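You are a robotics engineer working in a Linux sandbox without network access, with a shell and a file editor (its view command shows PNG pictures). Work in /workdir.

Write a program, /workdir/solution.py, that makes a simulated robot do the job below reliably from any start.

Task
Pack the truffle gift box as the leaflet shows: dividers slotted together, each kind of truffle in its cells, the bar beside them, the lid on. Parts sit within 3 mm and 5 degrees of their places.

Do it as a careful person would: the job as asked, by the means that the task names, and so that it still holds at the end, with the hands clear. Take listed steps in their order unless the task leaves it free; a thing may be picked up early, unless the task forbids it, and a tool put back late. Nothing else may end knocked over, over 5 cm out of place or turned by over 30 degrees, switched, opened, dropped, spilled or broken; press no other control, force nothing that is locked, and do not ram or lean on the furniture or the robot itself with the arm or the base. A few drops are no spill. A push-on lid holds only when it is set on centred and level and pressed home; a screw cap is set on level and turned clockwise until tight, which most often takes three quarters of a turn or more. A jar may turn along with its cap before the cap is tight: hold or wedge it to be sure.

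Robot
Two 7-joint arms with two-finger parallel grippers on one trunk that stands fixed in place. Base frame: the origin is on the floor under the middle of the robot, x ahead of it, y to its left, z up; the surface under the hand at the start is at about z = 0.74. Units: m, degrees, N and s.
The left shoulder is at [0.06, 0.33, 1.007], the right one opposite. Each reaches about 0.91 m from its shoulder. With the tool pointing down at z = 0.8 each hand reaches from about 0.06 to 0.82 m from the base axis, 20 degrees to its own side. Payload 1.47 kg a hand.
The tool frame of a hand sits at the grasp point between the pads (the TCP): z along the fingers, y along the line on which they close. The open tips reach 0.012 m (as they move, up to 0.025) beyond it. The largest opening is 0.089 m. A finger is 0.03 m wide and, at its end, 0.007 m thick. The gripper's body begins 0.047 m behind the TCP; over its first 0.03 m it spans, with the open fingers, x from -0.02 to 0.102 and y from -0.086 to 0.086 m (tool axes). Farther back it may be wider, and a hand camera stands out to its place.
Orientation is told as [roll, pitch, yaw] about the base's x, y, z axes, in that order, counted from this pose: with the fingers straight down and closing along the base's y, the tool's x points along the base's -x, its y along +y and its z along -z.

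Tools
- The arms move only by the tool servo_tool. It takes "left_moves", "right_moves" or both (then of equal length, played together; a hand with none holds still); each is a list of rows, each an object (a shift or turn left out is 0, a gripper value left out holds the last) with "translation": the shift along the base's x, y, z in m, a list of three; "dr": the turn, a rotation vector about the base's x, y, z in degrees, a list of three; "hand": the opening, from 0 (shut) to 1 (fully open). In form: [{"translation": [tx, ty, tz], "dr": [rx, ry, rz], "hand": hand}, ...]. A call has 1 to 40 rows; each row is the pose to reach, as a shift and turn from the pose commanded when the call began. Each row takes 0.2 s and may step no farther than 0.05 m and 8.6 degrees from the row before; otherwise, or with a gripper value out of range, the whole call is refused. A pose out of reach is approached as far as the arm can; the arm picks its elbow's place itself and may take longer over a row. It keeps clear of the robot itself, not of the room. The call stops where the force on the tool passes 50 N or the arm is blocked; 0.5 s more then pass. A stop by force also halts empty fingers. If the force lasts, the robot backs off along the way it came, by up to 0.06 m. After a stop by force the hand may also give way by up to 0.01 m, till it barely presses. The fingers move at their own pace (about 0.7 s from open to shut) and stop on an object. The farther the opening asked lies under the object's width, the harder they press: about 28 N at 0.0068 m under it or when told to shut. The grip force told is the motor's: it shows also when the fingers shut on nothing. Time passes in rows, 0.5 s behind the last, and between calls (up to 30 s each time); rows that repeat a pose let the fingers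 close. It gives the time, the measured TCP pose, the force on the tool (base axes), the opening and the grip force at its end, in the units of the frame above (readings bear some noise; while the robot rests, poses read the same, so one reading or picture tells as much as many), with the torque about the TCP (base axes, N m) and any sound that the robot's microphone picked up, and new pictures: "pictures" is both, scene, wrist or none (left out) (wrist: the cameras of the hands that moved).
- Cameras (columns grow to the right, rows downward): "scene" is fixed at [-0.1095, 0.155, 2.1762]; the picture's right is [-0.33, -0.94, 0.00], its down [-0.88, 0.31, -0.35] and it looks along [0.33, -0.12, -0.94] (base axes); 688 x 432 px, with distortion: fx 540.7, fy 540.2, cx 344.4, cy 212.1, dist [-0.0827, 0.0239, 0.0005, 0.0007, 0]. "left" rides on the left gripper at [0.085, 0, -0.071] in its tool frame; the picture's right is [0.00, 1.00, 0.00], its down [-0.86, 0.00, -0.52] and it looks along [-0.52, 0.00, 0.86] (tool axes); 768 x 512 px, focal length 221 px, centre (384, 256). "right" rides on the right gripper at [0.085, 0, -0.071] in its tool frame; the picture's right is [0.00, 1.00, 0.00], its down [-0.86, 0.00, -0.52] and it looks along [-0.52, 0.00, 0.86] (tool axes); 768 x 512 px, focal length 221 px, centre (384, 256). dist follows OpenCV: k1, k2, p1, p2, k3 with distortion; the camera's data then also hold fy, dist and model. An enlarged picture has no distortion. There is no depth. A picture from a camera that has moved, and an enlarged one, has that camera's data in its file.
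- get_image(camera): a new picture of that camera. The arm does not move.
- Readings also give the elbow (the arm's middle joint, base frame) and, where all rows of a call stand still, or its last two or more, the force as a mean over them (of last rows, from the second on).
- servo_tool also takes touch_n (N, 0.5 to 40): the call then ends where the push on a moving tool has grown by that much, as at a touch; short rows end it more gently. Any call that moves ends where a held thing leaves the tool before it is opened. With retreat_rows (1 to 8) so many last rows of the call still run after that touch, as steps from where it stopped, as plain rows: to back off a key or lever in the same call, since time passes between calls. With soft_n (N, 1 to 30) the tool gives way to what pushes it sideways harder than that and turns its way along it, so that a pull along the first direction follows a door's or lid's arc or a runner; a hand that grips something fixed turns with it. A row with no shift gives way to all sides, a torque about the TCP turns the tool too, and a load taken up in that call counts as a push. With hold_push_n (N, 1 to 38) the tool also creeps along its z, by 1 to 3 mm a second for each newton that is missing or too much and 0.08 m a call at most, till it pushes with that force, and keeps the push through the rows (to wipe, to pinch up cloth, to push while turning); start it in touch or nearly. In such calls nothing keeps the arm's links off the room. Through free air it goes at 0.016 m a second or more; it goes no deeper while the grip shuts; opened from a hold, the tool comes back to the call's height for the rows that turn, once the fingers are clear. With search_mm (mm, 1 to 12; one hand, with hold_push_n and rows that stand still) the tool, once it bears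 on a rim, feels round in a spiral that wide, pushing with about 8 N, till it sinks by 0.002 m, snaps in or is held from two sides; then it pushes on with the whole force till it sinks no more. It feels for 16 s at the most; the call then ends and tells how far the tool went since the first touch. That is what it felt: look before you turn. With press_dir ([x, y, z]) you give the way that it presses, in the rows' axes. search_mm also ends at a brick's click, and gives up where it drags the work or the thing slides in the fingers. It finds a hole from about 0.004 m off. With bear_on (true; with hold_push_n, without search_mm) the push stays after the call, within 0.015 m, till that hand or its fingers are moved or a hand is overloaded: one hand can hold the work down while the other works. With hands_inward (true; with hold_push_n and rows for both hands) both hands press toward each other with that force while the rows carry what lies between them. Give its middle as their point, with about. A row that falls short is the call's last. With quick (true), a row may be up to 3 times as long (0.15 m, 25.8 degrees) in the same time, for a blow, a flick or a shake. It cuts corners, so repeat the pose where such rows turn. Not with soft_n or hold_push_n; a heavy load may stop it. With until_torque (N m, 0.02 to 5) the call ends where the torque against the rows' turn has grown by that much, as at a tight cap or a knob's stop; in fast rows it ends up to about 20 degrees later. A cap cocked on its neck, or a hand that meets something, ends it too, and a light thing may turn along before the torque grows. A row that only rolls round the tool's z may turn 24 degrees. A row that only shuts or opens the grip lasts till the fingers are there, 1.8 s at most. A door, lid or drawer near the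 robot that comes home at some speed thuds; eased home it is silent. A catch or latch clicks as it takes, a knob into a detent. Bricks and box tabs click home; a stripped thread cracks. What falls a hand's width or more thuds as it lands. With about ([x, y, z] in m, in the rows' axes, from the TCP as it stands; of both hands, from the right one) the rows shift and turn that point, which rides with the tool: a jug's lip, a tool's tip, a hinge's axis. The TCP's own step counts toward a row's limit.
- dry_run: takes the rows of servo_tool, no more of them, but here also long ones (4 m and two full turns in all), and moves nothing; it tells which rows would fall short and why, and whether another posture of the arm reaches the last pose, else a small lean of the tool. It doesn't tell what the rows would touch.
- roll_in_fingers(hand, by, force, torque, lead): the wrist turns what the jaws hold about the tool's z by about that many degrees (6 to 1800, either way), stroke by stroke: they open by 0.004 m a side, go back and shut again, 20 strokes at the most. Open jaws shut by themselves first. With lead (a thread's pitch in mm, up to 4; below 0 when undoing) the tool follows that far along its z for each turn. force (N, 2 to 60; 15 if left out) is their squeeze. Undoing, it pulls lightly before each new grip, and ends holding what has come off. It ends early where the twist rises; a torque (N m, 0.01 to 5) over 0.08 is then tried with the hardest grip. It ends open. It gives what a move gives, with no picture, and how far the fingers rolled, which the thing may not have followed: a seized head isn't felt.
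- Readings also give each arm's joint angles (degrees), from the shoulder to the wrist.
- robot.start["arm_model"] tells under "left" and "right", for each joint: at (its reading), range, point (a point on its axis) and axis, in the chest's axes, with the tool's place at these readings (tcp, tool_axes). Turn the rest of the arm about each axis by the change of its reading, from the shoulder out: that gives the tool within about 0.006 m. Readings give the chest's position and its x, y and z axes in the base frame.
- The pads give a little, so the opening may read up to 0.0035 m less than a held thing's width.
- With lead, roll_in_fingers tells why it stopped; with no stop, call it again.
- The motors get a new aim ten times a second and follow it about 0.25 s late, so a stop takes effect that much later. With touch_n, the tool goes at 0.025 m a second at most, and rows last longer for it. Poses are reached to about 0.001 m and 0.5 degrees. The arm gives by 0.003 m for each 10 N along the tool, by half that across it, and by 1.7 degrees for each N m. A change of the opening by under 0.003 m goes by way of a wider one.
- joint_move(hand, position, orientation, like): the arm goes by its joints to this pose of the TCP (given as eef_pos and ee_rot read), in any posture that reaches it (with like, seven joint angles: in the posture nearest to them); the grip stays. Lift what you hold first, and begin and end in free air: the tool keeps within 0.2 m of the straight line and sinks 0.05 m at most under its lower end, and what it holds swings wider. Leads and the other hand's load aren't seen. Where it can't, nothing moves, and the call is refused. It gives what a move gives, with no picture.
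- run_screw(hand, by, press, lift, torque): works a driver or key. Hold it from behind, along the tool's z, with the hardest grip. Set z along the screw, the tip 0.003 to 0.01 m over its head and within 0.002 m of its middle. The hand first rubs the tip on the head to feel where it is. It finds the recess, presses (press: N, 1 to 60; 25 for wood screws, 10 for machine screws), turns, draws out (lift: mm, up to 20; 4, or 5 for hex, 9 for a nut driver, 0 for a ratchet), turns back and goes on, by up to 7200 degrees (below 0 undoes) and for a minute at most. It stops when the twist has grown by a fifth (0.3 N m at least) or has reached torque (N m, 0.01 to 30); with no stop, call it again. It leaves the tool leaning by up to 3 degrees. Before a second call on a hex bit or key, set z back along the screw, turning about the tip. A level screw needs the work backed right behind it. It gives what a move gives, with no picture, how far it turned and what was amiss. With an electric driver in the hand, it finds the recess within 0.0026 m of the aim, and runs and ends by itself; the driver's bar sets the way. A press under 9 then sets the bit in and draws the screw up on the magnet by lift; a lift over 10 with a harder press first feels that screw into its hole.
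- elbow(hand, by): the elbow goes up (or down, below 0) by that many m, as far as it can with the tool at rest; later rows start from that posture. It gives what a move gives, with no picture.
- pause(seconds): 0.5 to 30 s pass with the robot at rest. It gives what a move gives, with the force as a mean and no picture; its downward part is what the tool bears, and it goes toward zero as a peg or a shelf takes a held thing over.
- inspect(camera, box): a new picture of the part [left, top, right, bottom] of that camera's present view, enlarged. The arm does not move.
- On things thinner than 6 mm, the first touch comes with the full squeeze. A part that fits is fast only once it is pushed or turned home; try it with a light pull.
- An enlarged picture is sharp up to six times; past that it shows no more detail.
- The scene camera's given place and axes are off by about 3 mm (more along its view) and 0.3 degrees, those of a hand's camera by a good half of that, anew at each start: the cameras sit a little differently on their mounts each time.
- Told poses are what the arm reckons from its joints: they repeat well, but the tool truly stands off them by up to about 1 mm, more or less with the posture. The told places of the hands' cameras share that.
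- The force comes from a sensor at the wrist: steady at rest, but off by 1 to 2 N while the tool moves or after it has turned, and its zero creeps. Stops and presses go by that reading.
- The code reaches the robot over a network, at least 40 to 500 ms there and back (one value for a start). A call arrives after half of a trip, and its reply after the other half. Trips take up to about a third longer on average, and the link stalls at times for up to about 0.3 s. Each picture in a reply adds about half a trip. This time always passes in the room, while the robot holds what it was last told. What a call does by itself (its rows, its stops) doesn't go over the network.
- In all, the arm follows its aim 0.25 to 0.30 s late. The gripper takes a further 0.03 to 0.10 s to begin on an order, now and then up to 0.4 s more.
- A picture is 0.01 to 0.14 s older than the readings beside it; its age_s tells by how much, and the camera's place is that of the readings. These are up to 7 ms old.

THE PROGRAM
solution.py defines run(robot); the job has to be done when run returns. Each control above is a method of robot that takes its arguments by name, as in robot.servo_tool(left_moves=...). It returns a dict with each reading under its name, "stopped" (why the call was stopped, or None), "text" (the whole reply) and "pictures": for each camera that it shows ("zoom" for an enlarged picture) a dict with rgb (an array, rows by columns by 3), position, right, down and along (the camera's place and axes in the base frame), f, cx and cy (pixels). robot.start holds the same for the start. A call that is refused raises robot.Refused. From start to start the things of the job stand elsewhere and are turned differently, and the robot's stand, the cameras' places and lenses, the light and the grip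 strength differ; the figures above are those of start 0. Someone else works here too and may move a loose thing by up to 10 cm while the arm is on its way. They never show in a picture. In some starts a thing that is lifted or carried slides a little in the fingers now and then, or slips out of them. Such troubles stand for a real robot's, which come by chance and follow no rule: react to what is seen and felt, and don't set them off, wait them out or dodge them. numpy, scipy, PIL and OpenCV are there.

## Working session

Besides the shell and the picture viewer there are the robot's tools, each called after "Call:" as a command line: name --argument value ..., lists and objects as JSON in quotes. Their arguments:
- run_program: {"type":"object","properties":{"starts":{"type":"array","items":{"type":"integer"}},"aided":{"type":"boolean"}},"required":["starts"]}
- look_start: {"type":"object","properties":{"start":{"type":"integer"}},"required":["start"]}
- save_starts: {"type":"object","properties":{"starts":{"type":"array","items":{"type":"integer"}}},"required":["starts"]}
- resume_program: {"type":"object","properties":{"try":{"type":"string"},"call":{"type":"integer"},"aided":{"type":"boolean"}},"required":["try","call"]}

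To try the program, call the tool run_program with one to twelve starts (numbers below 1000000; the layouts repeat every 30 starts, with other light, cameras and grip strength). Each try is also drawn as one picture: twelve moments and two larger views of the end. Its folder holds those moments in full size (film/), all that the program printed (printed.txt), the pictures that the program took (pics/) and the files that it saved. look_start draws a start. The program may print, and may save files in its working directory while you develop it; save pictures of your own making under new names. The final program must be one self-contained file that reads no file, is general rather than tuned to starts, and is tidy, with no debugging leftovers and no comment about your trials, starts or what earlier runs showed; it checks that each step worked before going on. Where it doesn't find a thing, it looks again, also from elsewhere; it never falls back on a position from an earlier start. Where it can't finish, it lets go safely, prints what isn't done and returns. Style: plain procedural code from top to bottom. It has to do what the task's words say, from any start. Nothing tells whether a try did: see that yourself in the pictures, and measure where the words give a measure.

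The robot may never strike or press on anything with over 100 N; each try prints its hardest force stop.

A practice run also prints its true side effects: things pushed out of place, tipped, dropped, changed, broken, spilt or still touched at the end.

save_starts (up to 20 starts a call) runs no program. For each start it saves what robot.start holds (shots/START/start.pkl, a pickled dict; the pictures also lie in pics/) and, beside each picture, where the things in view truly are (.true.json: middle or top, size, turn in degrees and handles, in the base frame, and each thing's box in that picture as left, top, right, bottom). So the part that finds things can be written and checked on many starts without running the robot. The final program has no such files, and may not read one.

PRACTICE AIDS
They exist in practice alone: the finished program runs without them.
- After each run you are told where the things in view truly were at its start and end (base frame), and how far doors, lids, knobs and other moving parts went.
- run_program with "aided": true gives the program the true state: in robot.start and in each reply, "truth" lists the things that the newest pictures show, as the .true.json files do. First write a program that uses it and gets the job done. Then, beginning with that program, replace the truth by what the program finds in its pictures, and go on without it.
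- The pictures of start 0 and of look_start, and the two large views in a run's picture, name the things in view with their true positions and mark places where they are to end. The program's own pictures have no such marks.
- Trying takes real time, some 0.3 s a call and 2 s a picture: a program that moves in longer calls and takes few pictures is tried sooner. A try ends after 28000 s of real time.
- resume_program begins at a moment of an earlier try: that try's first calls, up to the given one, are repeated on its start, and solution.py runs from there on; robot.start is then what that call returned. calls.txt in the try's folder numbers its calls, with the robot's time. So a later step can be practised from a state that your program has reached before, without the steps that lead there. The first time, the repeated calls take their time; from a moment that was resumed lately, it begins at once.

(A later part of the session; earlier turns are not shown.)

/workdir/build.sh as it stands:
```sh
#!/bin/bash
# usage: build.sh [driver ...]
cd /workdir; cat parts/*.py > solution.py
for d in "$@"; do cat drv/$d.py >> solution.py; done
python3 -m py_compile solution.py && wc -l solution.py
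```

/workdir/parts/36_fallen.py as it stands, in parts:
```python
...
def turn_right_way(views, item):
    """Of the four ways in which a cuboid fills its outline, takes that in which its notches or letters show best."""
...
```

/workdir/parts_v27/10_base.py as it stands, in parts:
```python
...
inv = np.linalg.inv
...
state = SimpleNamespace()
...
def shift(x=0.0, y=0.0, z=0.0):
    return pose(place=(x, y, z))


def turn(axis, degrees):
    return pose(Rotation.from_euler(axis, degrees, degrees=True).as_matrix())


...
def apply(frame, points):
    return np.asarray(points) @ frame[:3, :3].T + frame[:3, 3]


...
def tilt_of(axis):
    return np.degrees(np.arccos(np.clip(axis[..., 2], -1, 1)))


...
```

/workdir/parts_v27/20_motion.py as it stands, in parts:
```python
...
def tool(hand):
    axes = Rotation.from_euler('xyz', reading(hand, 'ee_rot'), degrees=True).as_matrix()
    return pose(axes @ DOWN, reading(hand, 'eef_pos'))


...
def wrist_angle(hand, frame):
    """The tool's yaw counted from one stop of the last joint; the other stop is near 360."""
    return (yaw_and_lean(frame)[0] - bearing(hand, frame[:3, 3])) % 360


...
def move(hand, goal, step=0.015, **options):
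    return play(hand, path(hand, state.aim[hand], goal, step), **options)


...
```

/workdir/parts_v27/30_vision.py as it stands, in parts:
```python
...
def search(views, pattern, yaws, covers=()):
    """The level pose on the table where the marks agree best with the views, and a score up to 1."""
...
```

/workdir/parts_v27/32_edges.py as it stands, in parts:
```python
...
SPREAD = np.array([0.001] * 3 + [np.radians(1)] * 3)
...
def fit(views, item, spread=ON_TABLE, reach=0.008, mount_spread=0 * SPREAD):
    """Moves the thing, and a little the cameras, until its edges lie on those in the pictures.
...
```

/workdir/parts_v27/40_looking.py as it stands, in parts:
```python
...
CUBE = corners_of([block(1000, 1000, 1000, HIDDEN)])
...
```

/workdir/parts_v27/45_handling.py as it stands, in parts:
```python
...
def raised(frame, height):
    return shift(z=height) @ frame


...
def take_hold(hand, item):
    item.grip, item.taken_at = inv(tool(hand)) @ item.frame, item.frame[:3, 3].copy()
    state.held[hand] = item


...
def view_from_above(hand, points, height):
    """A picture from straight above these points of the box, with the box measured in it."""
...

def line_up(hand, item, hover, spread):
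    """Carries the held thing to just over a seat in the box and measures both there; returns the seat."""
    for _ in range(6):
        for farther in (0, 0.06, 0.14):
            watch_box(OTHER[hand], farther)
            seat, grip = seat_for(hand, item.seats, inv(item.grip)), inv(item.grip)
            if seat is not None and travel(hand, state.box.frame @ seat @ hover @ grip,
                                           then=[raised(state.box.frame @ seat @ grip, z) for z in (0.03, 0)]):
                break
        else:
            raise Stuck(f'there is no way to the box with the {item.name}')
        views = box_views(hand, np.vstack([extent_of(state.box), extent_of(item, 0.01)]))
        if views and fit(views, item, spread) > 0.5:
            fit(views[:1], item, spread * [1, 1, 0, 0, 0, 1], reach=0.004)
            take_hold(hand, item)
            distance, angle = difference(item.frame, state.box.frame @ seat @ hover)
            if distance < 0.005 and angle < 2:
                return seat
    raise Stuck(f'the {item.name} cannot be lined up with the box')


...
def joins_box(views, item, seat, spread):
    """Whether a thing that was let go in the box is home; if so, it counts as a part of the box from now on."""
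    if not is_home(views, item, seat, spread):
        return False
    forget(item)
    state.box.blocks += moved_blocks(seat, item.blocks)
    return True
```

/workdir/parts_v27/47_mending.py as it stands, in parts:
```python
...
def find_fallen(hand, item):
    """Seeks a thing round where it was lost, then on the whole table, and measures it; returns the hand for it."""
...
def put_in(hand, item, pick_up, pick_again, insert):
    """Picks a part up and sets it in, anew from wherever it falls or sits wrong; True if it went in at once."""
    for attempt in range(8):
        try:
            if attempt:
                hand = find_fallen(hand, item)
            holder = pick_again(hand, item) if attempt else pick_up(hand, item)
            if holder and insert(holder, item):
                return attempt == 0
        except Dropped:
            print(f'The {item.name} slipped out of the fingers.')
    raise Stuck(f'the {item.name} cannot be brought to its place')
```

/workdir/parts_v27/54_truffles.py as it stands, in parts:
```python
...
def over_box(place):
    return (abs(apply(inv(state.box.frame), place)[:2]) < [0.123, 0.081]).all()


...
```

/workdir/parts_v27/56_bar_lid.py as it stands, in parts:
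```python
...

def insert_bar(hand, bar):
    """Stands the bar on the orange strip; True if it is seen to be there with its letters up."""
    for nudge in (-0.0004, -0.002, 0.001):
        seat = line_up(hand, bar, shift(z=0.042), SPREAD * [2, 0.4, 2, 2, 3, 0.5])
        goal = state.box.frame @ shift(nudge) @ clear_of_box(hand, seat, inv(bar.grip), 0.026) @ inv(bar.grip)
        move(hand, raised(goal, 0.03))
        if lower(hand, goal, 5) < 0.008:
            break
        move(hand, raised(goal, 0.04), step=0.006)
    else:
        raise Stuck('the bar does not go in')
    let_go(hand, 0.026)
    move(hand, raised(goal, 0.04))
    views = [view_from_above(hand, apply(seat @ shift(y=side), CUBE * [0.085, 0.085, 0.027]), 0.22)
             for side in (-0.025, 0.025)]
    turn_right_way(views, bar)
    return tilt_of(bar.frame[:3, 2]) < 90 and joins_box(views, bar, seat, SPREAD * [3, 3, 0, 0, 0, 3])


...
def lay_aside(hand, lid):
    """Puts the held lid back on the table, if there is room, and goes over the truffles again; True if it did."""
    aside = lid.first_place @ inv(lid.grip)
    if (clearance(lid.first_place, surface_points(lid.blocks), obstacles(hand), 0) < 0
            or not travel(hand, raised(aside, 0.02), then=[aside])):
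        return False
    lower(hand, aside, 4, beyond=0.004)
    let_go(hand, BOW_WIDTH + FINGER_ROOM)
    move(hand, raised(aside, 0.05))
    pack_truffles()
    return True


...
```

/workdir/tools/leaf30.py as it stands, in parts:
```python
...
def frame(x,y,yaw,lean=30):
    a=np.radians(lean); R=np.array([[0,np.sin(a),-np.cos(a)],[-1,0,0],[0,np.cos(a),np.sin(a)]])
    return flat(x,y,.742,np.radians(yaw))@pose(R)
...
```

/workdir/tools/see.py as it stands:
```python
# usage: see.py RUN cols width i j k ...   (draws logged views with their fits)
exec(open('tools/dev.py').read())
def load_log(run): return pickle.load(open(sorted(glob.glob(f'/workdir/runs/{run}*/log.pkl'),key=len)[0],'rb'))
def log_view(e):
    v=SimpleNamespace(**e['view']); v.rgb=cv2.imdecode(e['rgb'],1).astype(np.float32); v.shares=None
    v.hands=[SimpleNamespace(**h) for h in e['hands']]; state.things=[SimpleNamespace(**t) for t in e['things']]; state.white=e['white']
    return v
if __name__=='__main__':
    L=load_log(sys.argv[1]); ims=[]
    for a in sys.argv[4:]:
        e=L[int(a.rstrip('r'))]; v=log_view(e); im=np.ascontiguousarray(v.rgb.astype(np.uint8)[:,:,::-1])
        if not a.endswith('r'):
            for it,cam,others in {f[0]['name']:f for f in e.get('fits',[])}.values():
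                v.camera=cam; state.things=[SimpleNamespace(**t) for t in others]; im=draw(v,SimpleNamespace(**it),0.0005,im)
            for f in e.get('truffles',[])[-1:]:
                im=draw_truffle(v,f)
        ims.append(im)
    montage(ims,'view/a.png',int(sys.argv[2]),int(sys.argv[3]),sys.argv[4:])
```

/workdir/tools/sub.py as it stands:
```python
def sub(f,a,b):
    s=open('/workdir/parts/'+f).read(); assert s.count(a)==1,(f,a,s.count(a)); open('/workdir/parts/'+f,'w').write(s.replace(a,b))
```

```bash
cd /workdir && python3 tools/see.py 038_start3 4 480 170r 171r 174 175 176 177 178r 179r 182r 195r 200r 231r; awk '$1>=712 && $1<=737' runs/038_start3/notes.txt | cut -c1-170
```

```text
 712  979.8     approach -> (15.0 0.0 44.8 | 180.0 -0.0 0.0)
 714  983.0     lower -> -0.0003 F [-0.3  0.  -0.2] w 0.03 0.0
 715  984.2     set_fingers -> 0.0188 F [ 1.  -0.1  0.7] w 0.0188 27.9
 715  984.2     grasp -> True
 723  990.0   fit box [174, 175] 0.86 (-1.7 0.7 -0.1 | 0.3 -0.1 -0.1)
 723  990.0   fit bar [174, 175] 0.99 (1.3 -0.1 23.2 | 0.0 0.9 0.0)
 723  990.0   fit bar [174] 1.00 (0.1 0.0 0.0 | 0.0 -0.0 -0.0)
 727  992.9   fit box [176, 177] 0.90 (-0.1 0.1 0.0 | 0.0 0.0 0.0)
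 727  992.9   fit bar [176, 177] 0.99 (0.4 -0.0 1.3 | -0.3 0.2 0.1)
 727  992.9   fit bar [176] 1.00 (0.2 0.0 -0.0 | 0.0 -0.0 -0.0)
 729  998.2     lower -> -0.0003 F [ 0.3  0.4 -0.6] w 0.0188 28.0
 730  999.4     set_fingers -> 0.0256 F [0.3 0.4 0. ] w 0.0256 0.2
 734 1002.9   fit box [178] 0.88 (0.1 -0.4 0.1 | -0.2 0.0 -0.1)
 737 1007.1   fit box [179] 0.82 (0.5 0.2 -0.4 | -0.4 0.1 0.0)
 737 1007.1   right way [0.3806 0.4    0.4    0.3827] (504.5 98.9 799.8 | -125.2 -129.2 -0.4)
 737 1007.1 !! > find_fallen right bar j [48, -28, -2, 145, -14, 53, 52]
```

View /workdir/view/a.png

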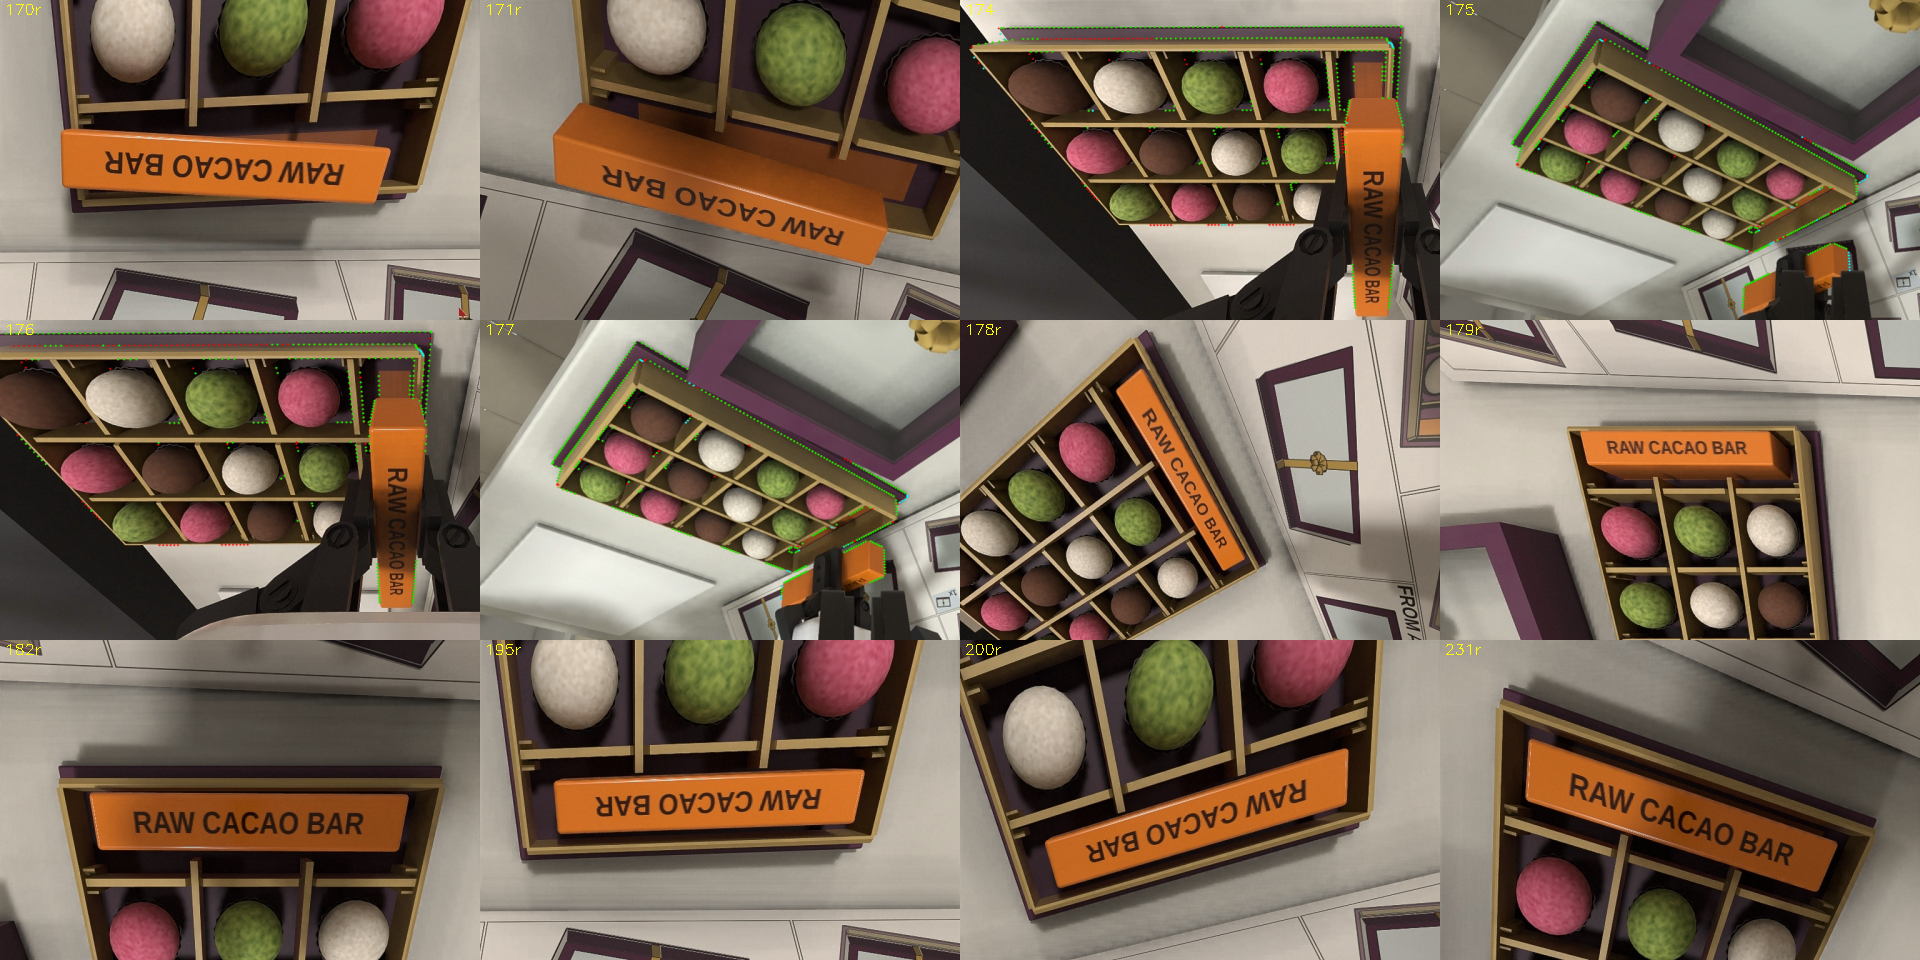

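```bash
cd /workdir && python3 - <<'E'
exec(open('tools/sub.py').read())
sub('56_bar_lid.py', """    move(hand, raised(goal, 0.04))
    views = [view_from_above(hand, apply(seat @ shift(y=side), CUBE * [0.085, 0.085, 0.027]), 0.22)
             for side in (-0.025, 0.025)]
    turn_right_way(views, bar)
    return tilt_of(bar.frame[:3, 2]) < 90 and joins_box(views, bar, seat, SPREAD * [3, 3, 0, 0, 0, 3])
""", """    move(hand, raised(goal, 0.04))
    return bar_is_home(hand, bar)
""")
sub('56_bar_lid.py', '''def insert_bar(hand, bar):
    """Stands the bar on the orange strip; True if it is seen to be there with its letters up."""
''', '''def bar_is_home(hand, bar):
    """Whether the bar stands on the orange strip with its letters up."""
    before, seat = bar.frame, bar.seats[0]
    views = [view_from_above(hand, apply(seat @ shift(y=side), CUBE * [0.085, 0.085, 0.027]), 0.22)
             for side in (-0.025, 0.025)]
    bar.frame = state.box.frame @ seat
    turn_right_way(views, bar)
    if tilt_of(bar.frame[:3, 2]) < 90 and joins_box(views, bar, seat, SPREAD * [3, 3, 0, 0, 0, 3]):
        return True
    bar.frame = before
    return False


def insert_bar(hand, bar):
    """Stands the bar on the orange strip; True if it is seen to be there."""
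''')
sub('47_mending.py', """                hand = find_fallen(hand, item)
""", """                hand = find_fallen(hand, item)
                if item is state.bar and over_box(item.frame[:3, 3]) and bar_is_home(hand, item):
                    return False
""")
sub('56_bar_lid.py', """    aside = lid.first_place @ inv(lid.grip)
""", """    aside = min((lid.first_place @ turn('z', yaw) @ inv(lid.grip) for yaw in (0, 180)),
                key=lambda frame: abs(wrist_angle(hand, frame) - 180))
""")
sub('45_handling.py', """        if views and fit(views, item, spread) > 0.5:
            fit(views[:1], item, spread * [1, 1, 0, 0, 0, 1], reach=0.004)
            take_hold(hand, item)
""", """        if views and measure_held(hand, item, views, spread):
""")
sub('45_handling.py', '''def line_up(hand, item, hover, spread):''', '''def measure_held(hand, item, views, spread):
    """Measures how the thing sits in the fingers, in which it may have slid; True if it shows in the views."""
    for reach, slid in ((0.008, 0), (0.008, 0.008), (0.016, 0), (0.008, 0.016)):
        item.frame = raised(tool(hand) @ item.grip, -slid)
        if fit(views, item, spread, reach) > 0.5:
            fit(views[:1], item, spread * [1, 1, 0, 0, 0, 1], reach=0.004)
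            take_hold(hand, item)
            return True
    return False


def line_up(hand, item, hover, spread):''')
E
grep -l "colour bar" runs/*/notes.txt | cut -d/ -f2 | tr '\n' ' '; grep -h "fit \(bar\|lid\|divider\) \[[0-9]*, [0-9]*\]" runs/03[0-7]*/notes.txt | awk '{print $4,$7}' | sort | awk '{b=int($2*10)/10; c[$1" "b]++} END{for(k in c) print k,c[k]}' | sort
```

```text
022_start5 023_start8 030_start12 030_start25 030_start6 030_start9 031_start22 038_start1 038_start14 038_start19 038_start24 038_start27 038_start3 038_start34 bar 0 4
bar 0.2 1
bar 0.4 1
bar 0.5 1
bar 0.6 1
bar 0.7 6
bar 0.8 24
bar 0.9 56
bar 1 28
divider 0.6 2
divider 0.7 5
divider 0.8 45
divider 0.9 409
divider 1 84
lid 0 2
lid 0.3 1
lid 0.7 2
lid 0.8 34
lid 0.9 65
```

```bash
cd /workdir && grep -H "fit \(bar\|lid\|divider\) \[[0-9]*, [0-9]*\] 0\.[0-5]" runs/03[0-7]*/notes.txt | cut -c6-140; echo; echo "held-thing corrections > 3mm:"; grep -H -A1 "fit box \[[0-9]*, [0-9]*\]" runs/0[23]*/notes.txt | grep "fit \(bar\|lid\|divider\)" | python3 -c "
import sys,re
for l in sys.stdin:
    m=re.search(r'\((.*)\|(.*)\)',l); a=[float(x) for x in m.group(1).split()]; b=[float(x) for x in m.group(2).split()]
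    if max(map(abs,a))>3.5 or max(map(abs,b))>4: print(l[5:140].rstrip())
" | head -50; time python3 tools/fallen.py bar 022_start5 023_start8 030_start12 030_start25 030_start6 030_start9 031_start22 038_start1 038_start14 038_start19 038_start24 038_start27 038_start3 038_start34 > /tmp/bar0.txt; cat /tmp/bar0.txt
```

```text
030_start9/notes.txt: 219  324.3   fit bar [58, 59] 0.00 (0.0 -0.0 2.1 | 0.5 0.0 0.0)
031_start22/notes.txt: 706  968.2   fit bar [167, 168] 0.23 (-0.9 -4.5 0.0 | 0.0 -0.0 -1.4)
031_start31/notes.txt: 647  893.5   fit bar [151, 152] 0.00 (0.0 -0.0 1.3 | 0.1 0.0 0.0)
032_start48/notes.txt: 653 1243.4   fit lid [152, 153] 0.37 (-5.8 11.4 -0.2 | -0.0 -0.0 5.2)
033_start32/notes.txt: 602  932.2   fit lid [144, 145] 0.05 (1.4 -3.0 0.2 | -0.0 0.0 0.9)
033_start51/notes.txt: 584  854.9   fit bar [138, 139] 0.05 (-1.4 -6.8 0.5 | -0.0 0.0 -2.8)
033_start51/notes.txt: 666  972.3   fit lid [160, 161] 0.07 (2.9 9.5 0.2 | -0.2 0.0 -1.2)
033_start55/notes.txt: 819 1373.8   fit bar [188, 189] 0.57 (-1.4 -1.7 -0.0 | -0.0 -0.0 0.1)
033_start56/notes.txt: 646  907.7   fit bar [154, 155] 0.00 (-0.0 -0.0 2.0 | 0.4 -0.0 -0.0)
033_start58/notes.txt: 614  897.6   fit bar [142, 143] 0.43 (-4.2 10.2 -1.3 | -0.3 -0.0 0.9)

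held-thing corrections > 3mm:
022_start5/notes.txt- 604  967.1   fit bar [142, 143] 0.62 (0.6 0.1 3.9 | -0.1 -0.1 -0.1)
022_start5/notes.txt- 779 1267.1   fit bar [183, 184] 0.74 (0.4 -1.1 3.7 | -4.7 0.2 0.1)
031_start22/notes.txt- 740 1016.4   fit bar [175, 176] 0.81 (-0.3 0.2 -4.1 | -0.4 -0.2 -0.0)
038_start1/notes.txt- 620  983.1   fit bar [151, 152] 0.82 (-3.0 -0.4 -4.1 | -0.3 3.7 0.3)
038_start1/notes.txt- 712 1154.2   fit bar [171, 172] 0.90 (-2.7 -0.1 -0.9 | -0.2 4.7 0.1)
038_start14/notes.txt- 968 1598.1   fit lid [219, 220] 0.37 (-3.5 1.7 -2.4 | -0.5 4.1 -0.6)
038_start27/notes.txt-1226 1682.9   fit lid [299, 300] 0.88 (-1.0 0.1 -3.2 | -0.1 -0.2 -4.2)
038_start3/notes.txt- 177  276.4   fit divider [47, 48] 0.90 (0.1 -1.6 -0.0 | -4.3 -0.0 -0.3)
038_start3/notes.txt- 723  990.0   fit bar [174, 175] 0.99 (1.3 -0.1 23.2 | 0.0 0.9 0.0)
038_start34/notes.txt- 833 1215.0   fit bar [184, 185] 0.89 (-1.3 0.1 -3.6 | -0.6 0.2 0.2)
start5 146 1.53 fit 0.74 moved 1.7 3.8 [1.21 0.6  0.6  1.21] low 4.6 roll 3 [417. 129. 759.]
start5 151 1.63 fit 0.67 moved 1.2 1.0 [1.18 0.6  0.6  1.18] low 3.2 roll 7 [417. 127. 759.]
start5 163 1.56 fit 0.65 moved 2.0 4.8 [1.22 0.6  0.6  1.22] low 4.6 roll 2 [417. 125. 759.]
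start5 175 1.60 fit 0.63 moved 2.7 4.1 [1.09 0.6  0.6  1.09] low 3.7 roll 3 [416. 123. 758.]
start5 187 1.57 fit 0.65 moved 2.2 3.4 [1.12 0.6  0.6  1.12] low 3.9 roll 3 [415. 122. 758.]
start5 192 1.57 fit 0.56 moved 2.8 3.4 [1.17 0.6  0.6  1.17] low 2.3 roll 3 [415. 122. 757.]
start8 158 2.65 fit 0.95 moved 1.0 2.5 [1.4 0.6 0.6 1.4] low -1.3 roll 1 [ 669. -122.  752.]
start12 55 2.47 fit 0.87 moved 1.1 3.7 [0.6  1.43 1.43 0.6 ] low -0.2 roll 0 [ 574. -128.  753.]
start12 61 2.34 fit 0.62 moved 2.6 10.2 [1.49 0.6  0.6  1.49] low 26.7 roll 1 [549. -66. 780.]
start25 82 2.14 fit 0.51 moved 1.2 5.0 [1.29 0.6  0.6  1.29] low 23.8 roll 2 [417. 108. 779.]
start25 88 1.75 fit 0.60 moved 2.7 6.6 [1.34 0.6  0.6  1.33] low 3.8 roll 1 [412. 119. 758.]
start25 97 1.64 fit 0.75 moved 1.2 6.4 [1.33 0.6  0.6  1.33] low 3.8 roll 1 [401. 122. 758.]
start6 59 2.48 fit 0.70 moved 4.2 5.5 [0.87 0.6  0.6  0.87] low -0.4 roll 74 [ 532. -144.  753.]
start6 67 2.46 fit 0.68 moved 4.5 5.2 [0.84 0.6  0.6  0.84] low -0.6 roll 75 [ 533. -144.  752.]
start6 72 1.85 fit 0.30 moved 7.2 10.5 [0.6  0.94 0.94 0.6 ] low 7.8 roll 6 [ 532. -118.  765.]
start6 78 2.43 fit 0.84 moved 1.7 25.0 [0.54 0.79 0.79 0.54] low -1.0 roll 81 [ 484. -141.  752.]
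start6 86 2.41 fit 0.83 moved 1.4 22.4 [0.55 0.78 0.78 0.55] low -0.7 roll 81 [ 484. -141.  752.]
start6 91 2.44 fit 0.98 moved 3.3 8.0 [0.67 0.56 0.56 0.67] low -1.8 roll 90 [ 482. -132.  748.]
start6 96 2.07 fit 0.77 moved 3.1 8.5 [0.68 0.58 0.58 0.68] low -1.9 roll 90 [ 481. -123.  748.]
start6 101 2.17 fit 0.90 moved 3.1 8.0 [0.66 0.57 0.57 0.66] low -2.0 roll 91 [ 481. -123.  748.]
start6 106 1.91 fit 0.44 moved 1.1 25.0 [0.67 0.73 0.73 0.67] low -10.7 roll 90 [ 483. -111.  752.]
start6 114 1.62 fit 0.32 moved 1.9 8.5 [0.64 0.6  0.6  0.64] low -7.7 roll 90 [ 483. -109.  749.]
start6 122 1.81 fit 0.71 moved 2.2 3.9 [0.64 0.52 0.52 0.64] low -1.9 roll 90 [ 481. -111.  748.]
start9 68 2.62 fit 0.95 moved 1.1 12.8 [0.58 0.64 0.64 0.58] low -1.1 roll 83 [ 546. -128.  751.]
start9 73 2.64 fit 0.74 moved 2.3 8.2 [0.64 0.64 0.64 0.64] low -1.6 roll 89 [ 550. -113.  748.]
start9 78 2.35 fit 0.68 moved 2.3 8.2 [0.58 0.59 0.59 0.58] low -4.3 roll 95 [ 551. -101.  747.]
start9 83 2.09 fit 0.70 moved 1.6 4.9 [0.64 0.6  0.61 0.64] low -4.4 roll 87 [552. -85. 748.]
start9 91 2.43 fit 0.85 moved 1.4 1.6 [0.67 0.53 0.53 0.67] low -2.3 roll 88 [501. -97. 748.]
start9 99 2.33 fit 0.91 moved 1.6 2.8 [0.58 0.62 0.62 0.58] low -2.9 roll 94 [501. -96. 748.]
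start9 104 2.40 fit 0.96 moved 1.4 0.7 [0.66 0.5  0.5  0.66] low -1.9 roll 91 [502. -96. 748.]
start9 109 2.38 fit 0.95 moved 1.7 0.7 [0.65 0.52 0.52 0.65] low -2.2 roll 91 [502. -95. 748.]
start9 117 2.34 fit 0.93 moved 2.1 2.4 [0.66 0.51 0.51 0.66] low -3.1 roll 86 [502. -96. 747.]
start22 171 1.46 fit 0.66 moved 1.6 3.1 [1.14 0.6  0.6  1.15] low 8.0 roll 3 [540. -63. 762.]
start22 181 2.27 fit 0.32 moved 4.5 3.4 [0.37 0.6  0.6  0.37] low 17.1 roll 119 [543. -60. 773.]
start22 186 2.58 fit 0.50 moved 0.6 3.4 [0.6 1.1 1.1 0.6] low 12.1 roll 55 [540. -77. 768.]
start22 191 2.53 fit 0.44 moved 0.4 11.2 [0.55 1.02 1.02 0.55] low 13.8 roll 66 [541. -75. 768.]
start22 196 2.48 fit 0.51 moved 0.6 3.6 [0.6  1.11 1.11 0.6 ] low 11.9 roll 56 [541. -71. 768.]
start22 201 2.42 fit 0.40 moved 0.3 12.4 [0.58 1.04 1.04 0.58] low 13.5 roll 67 [541. -69. 768.]
start22 206 2.35 fit 0.42 moved 1.0 11.6 [0.55 1.02 1.02 0.55] low 13.0 roll 66 [543. -66. 768.]
start1 142 1.32 fit 0.66 moved 5.7 6.7 [1.19 0.6  0.6  1.19] low 2.8 roll 2 [489. -11. 757.]
start1 147 1.45 fit 0.51 moved 1.7 4.3 [1.19 0.6  0.6  1.19] low 6.2 roll 4 [488. -12. 764.]
start1 157 2.28 fit 0.55 moved 6.1 10.3 [0.6  0.72 0.72 0.6 ] low 13.5 roll 64 [488. -13. 768.]
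start1 162 2.34 fit 0.50 moved 3.2 1.6 [0.6  0.82 0.82 0.6 ] low 12.4 roll 67 [488. -11. 767.]
start1 167 1.52 fit 0.76 moved 3.3 5.2 [1.19 0.6  0.6  1.19] low 2.6 roll 2 [488. -15. 757.]
start14 188 2.72 fit 0.83 moved 1.7 4.5 [1.33 0.6  0.6  1.33] low -0.4 roll 3 [ 549. -237.  756.]
start19 162 1.92 fit 0.35 moved 3.8 2.8 [0.6  0.85 0.85 0.6 ] low 11.9 roll 68 [449.  86. 769.]
start24 151 1.52 fit 0.73 moved 1.2 2.1 [1.23 0.6  0.6  1.23] low 5.0 roll 3 [484. -37. 759.]
start27 200 1.49 fit 0.45 moved 4.9 17.8 [0.6  1.16 1.16 0.6 ] low 11.8 roll 22 [497.  23. 768.]
start27 208 1.43 fit 0.52 moved 3.6 1.9 [1.18 0.6  0.6  1.18] low 10.2 roll 7 [499.  17. 765.]
start27 213 1.63 fit 0.35 moved 7.4 6.7 [0.6  1.15 1.14 0.6 ] low 10.7 roll 7 [498.  13. 771.]
start27 221 1.59 fit 0.48 moved 1.8 5.6 [1.15 0.6  0.6  1.15] low 3.0 roll 8 [502.  14. 759.]
start27 226 1.60 fit 0.35 moved 9.0 18.7 [1.15 0.6  0.6  1.15] low 11.9 roll 20 [496.  22. 771.]
start27 234 1.47 fit 0.68 moved 1.2 0.6 [1.27 0.6  0.6  1.27] low 4.3 roll 4 [501.  19. 759.]
start3 170 1.72 fit 0.49 moved 11.9 16.5 [0.88 0.6  0.6  0.88] low 1.2 roll 10 [511.  79. 756.]
start3 182 1.00 fit 0.50 moved 2.3 8.0 [1.07 0.6  0.6  1.06] low 8.1 roll 11 [502. 100. 763.]
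start3 187 1.02 fit 0.53 moved 2.9 4.6 [1.13 0.6  0.6  1.13] low 6.8 roll 1 [498. 100. 761.]
start3 195 0.97 fit 0.55 moved 3.8 7.0 [1.16 0.6  0.6  1.16] low 5.9 roll 23 [491. 100. 762.]
start3 200 1.13 fit 0.58 moved 2.8 9.4 [1.2  0.6  0.6  1.21] low 4.2 roll 8 [496. 100. 759.]
start3 205 0.99 fit 0.30 moved 1.7 7.0 [0.6  0.94 0.94 0.6 ] low 6.4 roll 12 [498. 100. 765.]
start3 213 1.02 fit 0.45 moved 1.5 2.7 [1.28 0.6  0.6  1.29] low 2.9 roll 7 [497. 100. 759.]
start3 221 1.04 fit 0.47 moved 3.4 4.9 [0.6  1.28 1.28 0.6 ] low 2.8 roll 8 [497. 100. 759.]
start3 226 1.13 fit 0.57 moved 2.4 10.0 [1.13 0.6  0.6  1.14] low 3.6 roll 8 [496. 100. 759.]
start3 231 1.09 fit 0.58 moved 3.4 4.5 [1.17 0.6  0.6  1.17] low 4.3 roll 3 [498. 100. 759.]
start34 175 2.12 fit 0.56 moved 1.0 13.8 [1.03 0.6  0.6  1.03] low 13.5 roll 67 [447. -96. 768.]
start34 180 1.65 fit 0.63 moved 3.3 2.9 [1.2 0.6 0.6 1.2] low 9.3 roll 1 [451. -95. 763.]
real	4m28.170s
user	4m27.669s
sys	0m6.111s
```

```bash
cd /workdir && ./build.sh dev drop e14
```

```text
2108 solution.py
```

Call:
run_program --starts '[1,24,14,3,11,17]' --aided true

```text
start 1: the program ran to its end; ended at 1200 s after 740 calls; force stops 0; side effects: none; picture: runs/039_start1/film.png
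truly, at the start (base frame, m): gift box middle [0.511, 0.088, 0.753], turned -104.0 degrees; short card divider middle [0.621, 0.432, 0.755], turned -98.0 degrees; short card divider middle [0.653, 0.427, 0.755], turned -98.0 degrees; short card divider middle [0.686, 0.422, 0.755], turned -98.0 degrees; short card divider middle [0.719, 0.418, 0.755], turned -98.0 degrees; long card divider middle [0.751, 0.412, 0.755], turned -98.0 degrees; long card divider middle [0.784, 0.408, 0.755], turned -98.0 degrees; cocoa truffle middle [0.439, -0.106, 0.762], turned 143.0 degrees; cocoa truffle middle [0.505, -0.108, 0.762], turned 171.0 degrees; cocoa truffle middle [0.597, -0.111, 0.762], turned -72.0 degrees; coconut truffle middle [0.457, -0.212, 0.762], turned 78.0 degrees; coconut truffle middle [0.51, -0.2, 0.762], turned -89.0 degrees; coconut truffle middle [0.604, -0.217, 0.762], turned -8.0 degrees; pistachio truffle middle [0.437, -0.296, 0.762], turned 30.0 degrees; pistachio truffle middle [0.498, -0.267, 0.762], turned -148.0 degrees; pistachio truffle middle [0.61, -0.277, 0.762], turned -38.0 degrees
truly, at the end (base frame, m): gift box middle [0.513, 0.089, 0.753], turned -104.0 degrees; short card divider middle [0.529, 0.154, 0.755], turned 166.0 degrees; short card divider middle [0.518, 0.106, 0.755], turned 166.0 degrees; short card divider middle [0.506, 0.059, 0.755], turned 166.0 degrees; short card divider middle [0.494, 0.011, 0.755], turned 166.0 degrees; long card divider middle [0.54, 0.095, 0.755], turned -104.0 degrees; long card divider middle [0.493, 0.106, 0.755], turned -104.0 degrees; cocoa truffle middle [0.523, 0.13, 0.761], turned 155.0 degrees; cocoa truffle middle [0.583, 0.166, 0.761], turned -178.0 degrees; cocoa truffle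 middle [0.463, 0.095, 0.761], turned -60.0 degrees; coconut truffle middle [0.572, 0.119, 0.761], turned 91.0 degrees; coconut truffle middle [0.512, 0.083, 0.761], turned -74.0 degrees; coconut truffle middle [0.451, 0.047, 0.761], turned 33.0 degrees; pistachio truffle middle [0.5, 0.036, 0.761], turned 44.0 degrees; pistachio truffle middle [0.56, 0.07, 0.761], turned -132.0 degrees; pistachio truffle middle [0.487, 0.19, 0.761], turned -28.0 degrees
The bar slipped out of the fingers.
The lid slipped out of the fingers.
all in

start 24: the program ran to its end; ended at 1344 s after 955 calls; force stops 0; side effects: none; picture: runs/039_start24/film.png
truly, at the start (base frame, m): gift box middle [0.468, 0.068, 0.753], turned -83.0 degrees; short card divider middle [0.585, 0.418, 0.755], turned -96.0 degrees; short card divider middle [0.618, 0.415, 0.755], turned -96.0 degrees; short card divider middle [0.651, 0.411, 0.755], turned -96.0 degrees; short card divider middle [0.684, 0.407, 0.755], turned -96.0 degrees; long card divider middle [0.716, 0.403, 0.755], turned -96.0 degrees; long card divider middle [0.749, 0.399, 0.755], turned -96.0 degrees; cocoa truffle middle [0.386, -0.113, 0.762], turned 171.0 degrees; cocoa truffle middle [0.495, -0.14, 0.762], turned -2.0 degrees; cocoa truffle middle [0.55, -0.126, 0.762], turned 117.0 degrees; coconut truffle middle [0.426, -0.201, 0.762], turned -46.0 degrees; coconut truffle middle [0.494, -0.195, 0.762], turned -62.0 degrees; coconut truffle middle [0.585, -0.198, 0.759], turned 137.0 degrees; pistachio truffle middle [0.383, -0.268, 0.762], turned 74.0 degrees; pistachio truffle middle [0.468, -0.259, 0.762], turned -94.0 degrees; pistachio truffle middle [0.547, -0.275, 0.762], turned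 -46.0 degrees
truly, at the end (base frame, m): gift box middle [0.473, 0.068, 0.753], turned -83.0 degrees; short card divider middle [0.465, 0.134, 0.755], turned -173.0 degrees; short card divider middle [0.471, 0.085, 0.755], turned -173.0 degrees; short card divider middle [0.477, 0.037, 0.755], turned -173.0 degrees; short card divider middle [0.483, -0.012, 0.755], turned -173.0 degrees; long card divider middle [0.496, 0.083, 0.755], turned -83.0 degrees; long card divider middle [0.448, 0.077, 0.755], turned -83.0 degrees; cocoa truffle middle [0.425, 0.055, 0.761], turned -157.0 degrees; cocoa truffle middle [0.511, 0.163, 0.761], turned 105.0 degrees; cocoa truffle middle [0.468, 0.11, 0.761], turned 164.0 degrees; coconut truffle middle [0.474, 0.06, 0.761], turned -15.0 degrees; coconut truffle middle [0.517, 0.115, 0.761], turned -34.0 degrees; coconut truffle middle [0.432, 0.006, 0.761], turned -148.0 degrees; pistachio truffle middle [0.413, 0.152, 0.761], turned 107.0 degrees; pistachio truffle middle [0.523, 0.067, 0.761], turned -68.0 degrees; pistachio truffle middle [0.479, 0.012, 0.761], turned -8.0 degrees
The bar slipped out of the fingers.
The lid slipped out of the fingers.
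all in

start 14: the program ran to its end; ended at 1582 s after 974 calls; force stops 0; side effects: none; picture: runs/039_start14/film.png
truly, at the start (base frame, m): gift box middle [0.389, 0.056, 0.753], turned 98.0 degrees; short card divider middle [0.518, 0.392, 0.755], turned -83.0 degrees; short card divider middle [0.551, 0.396, 0.755], turned -83.0 degrees; short card divider middle [0.583, 0.4, 0.755], turned -83.0 degrees; short card divider middle [0.616, 0.404, 0.755], turned -83.0 degrees; long card divider middle [0.649, 0.408, 0.755], turned -83.0 degrees; long card divider middle [0.682, 0.412, 0.755], turned -83.0 degrees; cocoa truffle middle [0.286, -0.156, 0.756], turned -70.0 degrees; cocoa truffle middle [0.411, -0.13, 0.762], turned 9.0 degrees; cocoa truffle middle [0.497, -0.15, 0.762], turned 39.0 degrees; coconut truffle middle [0.298, -0.227, 0.759], turned 105.0 degrees; coconut truffle middle [0.38, -0.208, 0.762], turned 143.0 degrees; coconut truffle middle [0.448, -0.214, 0.762], turned 172.0 degrees; pistachio truffle middle [0.277, -0.307, 0.756], turned -48.0 degrees; pistachio truffle middle [0.393, -0.271, 0.762], turned -102.0 degrees; pistachio truffle middle [0.558, -0.304, 0.756], turned -67.0 degrees
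truly, at the end (base frame, m): gift box middle [0.391, 0.054, 0.753], turned 97.0 degrees; short card divider middle [0.401, -0.012, 0.755], turned -173.0 degrees; short card divider middle [0.394, 0.037, 0.755], turned -173.0 degrees; short card divider middle [0.388, 0.085, 0.755], turned -173.0 degrees; short card divider middle [0.382, 0.134, 0.755], turned -173.0 degrees; long card divider middle [0.37, 0.039, 0.755], turned 97.0 degrees; long card divider middle [0.418, 0.046, 0.755], turned 97.0 degrees; cocoa truffle middle [0.44, 0.067, 0.761], turned -98.0 degrees; cocoa truffle middle [0.397, 0.013, 0.761], turned 22.0 degrees; cocoa truffle middle [0.354, -0.042, 0.761], turned 83.0 degrees; coconut truffle middle [0.392, 0.06, 0.761], turned 141.0 degrees; coconut truffle middle [0.349, 0.006, 0.761], turned 172.0 degrees; coconut truffle middle [0.433, 0.116, 0.761], turned -174.0 degrees; pistachio truffle middle [0.452, -0.03, 0.761], turned -24.0 degrees; pistachio truffle middle [0.343, 0.055, 0.761], turned -88.0 degrees; pistachio truffle middle [0.385, 0.109, 0.761], turned -52.0 degrees
The bar slipped out of the fingers.
The lid slipped out of the fingers.
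all in

start 3: the program ran to its end; ended at 1668 s after 1182 calls; force stops 0; side effects: none; picture: runs/039_start3/film.png
truly, at the start (base frame, m): gift box middle [0.401, 0.095, 0.753], turned 3.0 degrees; short card divider middle [0.502, 0.406, 0.755], turned -89.0 degrees; short card divider middle [0.535, 0.406, 0.755], turned -89.0 degrees; short card divider middle [0.568, 0.407, 0.755], turned -89.0 degrees; short card divider middle [0.601, 0.408, 0.755], turned -89.0 degrees; long card divider middle [0.634, 0.408, 0.755], turned -89.0 degrees; long card divider middle [0.667, 0.409, 0.755], turned -89.0 degrees; cocoa truffle middle [0.34, -0.029, 0.756], turned -166.0 degrees; cocoa truffle middle [0.412, -0.104, 0.762], turned -175.0 degrees; cocoa truffle middle [0.469, -0.139, 0.762], turned -90.0 degrees; coconut truffle middle [0.348, -0.159, 0.762], turned -176.0 degrees; coconut truffle middle [0.405, -0.203, 0.762], turned -90.0 degrees; coconut truffle middle [0.469, -0.203, 0.762], turned -90.0 degrees; pistachio truffle middle [0.283, -0.312, 0.756], turned -50.0 degrees; pistachio truffle middle [0.364, -0.259, 0.762], turned 47.0 degrees; pistachio truffle middle [0.485, -0.272, 0.762], turned 100.0 degrees
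truly, at the end (base frame, m): gift box middle [0.403, 0.093, 0.753], turned 4.0 degrees; short card divider middle [0.337, 0.088, 0.755], turned -86.0 degrees; short card divider middle [0.385, 0.091, 0.755], turned -86.0 degrees; short card divider middle [0.434, 0.095, 0.755], turned -86.0 degrees; short card divider middle [0.483, 0.098, 0.755], turned -86.0 degrees; long card divider middle [0.389, 0.116, 0.755], turned 4.0 degrees; long card divider middle [0.392, 0.067, 0.755], turned 4.0 degrees; cocoa truffle middle [0.361, 0.09, 0.761], turned -132.0 degrees; cocoa truffle middle [0.414, 0.045, 0.761], turned 93.0 degrees; cocoa truffle middle [0.31, 0.136, 0.761], turned -70.0 degrees; coconut truffle middle [0.463, 0.049, 0.761], turned 124.0 degrees; coconut truffle middle [0.359, 0.139, 0.761], turned -151.0 degrees; coconut truffle middle [0.41, 0.093, 0.761], turned -42.0 degrees; pistachio truffle middle [0.459, 0.096, 0.761], turned -18.0 degrees; pistachio truffle middle [0.316, 0.039, 0.761], turned 20.0 degrees; pistachio truffle middle [0.407, 0.142, 0.761], turned -161.0 degrees
The bar slipped out of the fingers.
The bar slipped out of the fingers.
The lid slipped out of the fingers.
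The lid slipped out of the fingers.
all in

start 11: the program ran to its end; ended at 1117 s after 809 calls; force stops 0; side effects: gb pistachio0 on the floor; picture: runs/039_start11/film.png
truly, at the start (base frame, m): gift box middle [0.433, 0.165, 0.753], turned -90.0 degrees; short card divider middle [0.549, 0.503, 0.755], turned -91.0 degrees; short card divider middle [0.582, 0.502, 0.755], turned -91.0 degrees; short card divider middle [0.615, 0.502, 0.755], turned -91.0 degrees; short card divider middle [0.648, 0.502, 0.755], turned -91.0 degrees; long card divider middle [0.681, 0.501, 0.755], turned -91.0 degrees; long card divider middle [0.714, 0.501, 0.755], turned -91.0 degrees; cocoa truffle middle [0.275, -0.034, 0.756], turned -177.0 degrees; cocoa truffle middle [0.409, 0.021, 0.756], turned -16.0 degrees; cocoa truffle middle [0.469, -0.039, 0.762], turned -90.0 degrees; coconut truffle middle [0.333, -0.086, 0.762], turned 30.0 degrees; coconut truffle middle [0.395, -0.109, 0.762], turned -40.0 degrees; coconut truffle middle [0.469, -0.103, 0.762], turned -90.0 degrees; pistachio truffle middle [0.28, -0.189, 0.756], turned -142.0 degrees; pistachio truffle middle [0.411, -0.183, 0.762], turned 48.0 degrees; pistachio truffle middle [0.469, -0.167, 0.762], turned -90.0 degrees
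truly, at the end (base frame, m): gift box middle [0.436, 0.165, 0.753], turned -89.0 degrees; short card divider middle [0.435, 0.232, 0.755], turned 1.0 degrees; short card divider middle [0.436, 0.183, 0.755], turned -179.0 degrees; short card divider middle [0.437, 0.133, 0.755], turned -179.0 degrees; short card divider middle [0.437, 0.084, 0.755], turned -179.0 degrees; long card divider middle [0.46, 0.177, 0.755], turned -89.0 degrees; long card divider middle [0.412, 0.177, 0.755], turned -89.0 degrees; cocoa truffle middle [0.386, 0.158, 0.761], turned -146.0 degrees; cocoa truffle middle [0.436, 0.207, 0.761], turned 20.0 degrees; cocoa truffle middle [0.484, 0.256, 0.761], turned -45.0 degrees; coconut truffle middle [0.387, 0.109, 0.761], turned 97.0 degrees; coconut truffle middle [0.435, 0.158, 0.761], turned -12.0 degrees; coconut truffle middle [0.485, 0.207, 0.761], turned -44.0 degrees; pistachio truffle middle [0.503, -0.714, 0.016], turned -88.0 degrees; pistachio truffle middle [0.485, 0.158, 0.761], turned 75.0 degrees; pistachio truffle middle [0.436, 0.109, 0.761], turned -60.0 degrees
e
    raise Stuck(f'no {KINDS[kind]} truffle can be picked up')
<run_path>.Stuck: no pistachio truffle can be picked up

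start 17: the program ran to its end; ended at 1313 s after 868 calls; force stops 0; side effects: none; picture: runs/039_start17/film.png
truly, at the start (base frame, m): gift box middle [0.408, 0.022, 0.753], turned -78.0 degrees; short card divider middle [0.514, 0.331, 0.755], turned -84.0 degrees; short card divider middle [0.547, 0.335, 0.755], turned -84.0 degrees; short card divider middle [0.579, 0.338, 0.755], turned -84.0 degrees; short card divider middle [0.612, 0.342, 0.755], turned -84.0 degrees; long card divider middle [0.645, 0.345, 0.755], turned -84.0 degrees; long card divider middle [0.678, 0.348, 0.755], turned -84.0 degrees; cocoa truffle middle [0.296, -0.162, 0.76], turned -142.0 degrees; cocoa truffle middle [0.405, -0.189, 0.762], turned -90.0 degrees; cocoa truffle middle [0.517, -0.166, 0.759], turned -117.0 degrees; coconut truffle middle [0.34, -0.229, 0.762], turned 171.0 degrees; coconut truffle middle [0.405, -0.253, 0.762], turned -90.0 degrees; coconut truffle middle [0.503, -0.264, 0.762], turned -146.0 degrees; pistachio truffle middle [0.278, -0.285, 0.756], turned -57.0 degrees; pistachio truffle middle [0.405, -0.317, 0.762], turned -90.0 degrees; pistachio truffle middle [0.461, -0.35, 0.762], turned -39.0 degrees
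truly, at the end (base frame, m): gift box middle [0.41, 0.019, 0.753], turned -79.0 degrees; short card divider middle [0.397, 0.084, 0.755], turned -169.0 degrees; short card divider middle [0.407, 0.036, 0.755], turned -169.0 degrees; short card divider middle [0.417, -0.012, 0.755], turned -169.0 degrees; short card divider middle [0.426, -0.06, 0.755], turned -169.0 degrees; long card divider middle [0.432, 0.035, 0.755], turned -79.0 degrees; long card divider middle [0.384, 0.026, 0.755], turned -79.0 degrees; cocoa truffle middle [0.363, 0.003, 0.761], turned -124.0 degrees; cocoa truffle middle [0.44, 0.116, 0.761], turned -64.0 degrees; cocoa truffle middle [0.404, 0.06, 0.761], turned -68.0 degrees; coconut truffle middle [0.45, 0.07, 0.761], turned -145.0 degrees; coconut truffle middle [0.411, 0.013, 0.761], turned -44.0 degrees; coconut truffle middle [0.374, -0.047, 0.761], turned -118.0 degrees; pistachio truffle middle [0.344, 0.097, 0.761], turned 60.0 degrees; pistachio truffle middle [0.46, 0.021, 0.761], turned -63.0 degrees; pistachio truffle middle [0.421, -0.037, 0.761], turned -4.0 degrees
The bar slipped out of the fingers.
The lid slipped out of the fingers.
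all in
```

```bash
cd /workdir && grep -n "!!" runs/039_start11/notes.txt | cut -c1-150 | head -30; python3 tools/leaf.py 039; python3 tools/offsets.py 039
```

```text
157: 230  362.4 !! > stand_up right truffle
244: 358  521.7 !!   STOP stopped in row 12 (right hand): the held thing left the tool
246: 359  526.0 !! DROPPED truffle (360.2 12.0 797.0 | -0.7 0.4 30.1)
247: 359  526.0 !! > seek_missing truffle
272: 412  592.9 !!   STOP stopped in row 3 (right hand): the held thing left the tool;
274: 413  595.3 !! DROPPED truffle (387.4 108.5 762.7 | 96.2 -1.0 -0.2)
275: 413  595.3 !! > seek_missing truffle
284: 434  618.5 !!   SHORT right (-0.3 2.1 -3.8 | -0.3 -0.1 -0.3) ["right joints allow a turn about the tool's z of: [340.0, -80.0]"]
287: 436  622.0 !!   SHORT right (0.8 -1.9 3.7 | 0.2 -0.1 0.1) ["right joints allow a turn about the tool's z of: [340.0, -80.0]"]
298: 457  650.6 !! > stand_up right truffle
365: 556  784.6 !!   STOP stopped in row 5 (right hand): the held thing left the tool;
367: 557  788.4 !! DROPPED truffle (279.7 -188.8 768.1 | -6.9 -69.3 0.2)
368: 557  788.4 !! > seek_missing truffle
382: 636  902.6 !! > seek_missing truffle
388: 665  937.8 !! > seek_missing truffle
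390: 677  949.4 !! > seek_missing truffle
399: 746 1027.6 !! > seek_missing truffle
407: 802 1103.7 !! > seek_missing truffle
039_start1 still 1267 [(7, [343.0, 130.0], [26.7, 8.3])]
039_start11 still 815 []
039_start14 still 1238 [(6, [308.0, 170.0], [-21.1, 13.0])]
039_start17 still 872 [(9, [230.0, 84.0], [33.2, -16.1])]
039_start24 still 1446 []
039_start3 still 1032 [(8, [271.0, 108.0], [32.6, -10.6])]
039_start1   dividers 1.3 truffles [1.7 1.4 1.3 1.3 1.2 1.  0.9 0.8 0.2] [] []
039_start11  dividers 0.9 truffles [1112.1    1.3    1.1    1.1    0.9    0.8    0.7    0.7    0.6] [] [97]
039_start14  dividers 1.8 truffles [2.1 1.5 1.3 1.3 1.2 0.9 0.7 0.6 0.6] [] []
039_start17  dividers 1.2 truffles [2.3 1.9 1.7 1.5 1.1 1.  0.9 0.7 0.3] [] []
039_start24  dividers 0.9 truffles [1.4 1.1 1.  0.9 0.9 0.5 0.4 0.3 0.2] [] []
039_start3   dividers 1.0 truffles [1.3 1.3 1.3 1.2 0.9 0.7 0.6 0.5 0.1] [] []
{'name': 'gift box', 'centre': [0.403, 0.093, 0.753], 'size': [0.246, 0.162, 0.027], 'yaw': 4.0, 'tilt': 0, 'foot_top_z': [0.74, 0.767]} {'name': 'cocoa truffle', 'centre': [0.414, 0.045, 0.761], 'size': [0.033, 0.033, 0.033], 'yaw': 93.0, 'tilt': 0, 'foot_top_z': [0.745, 0.778]}
```

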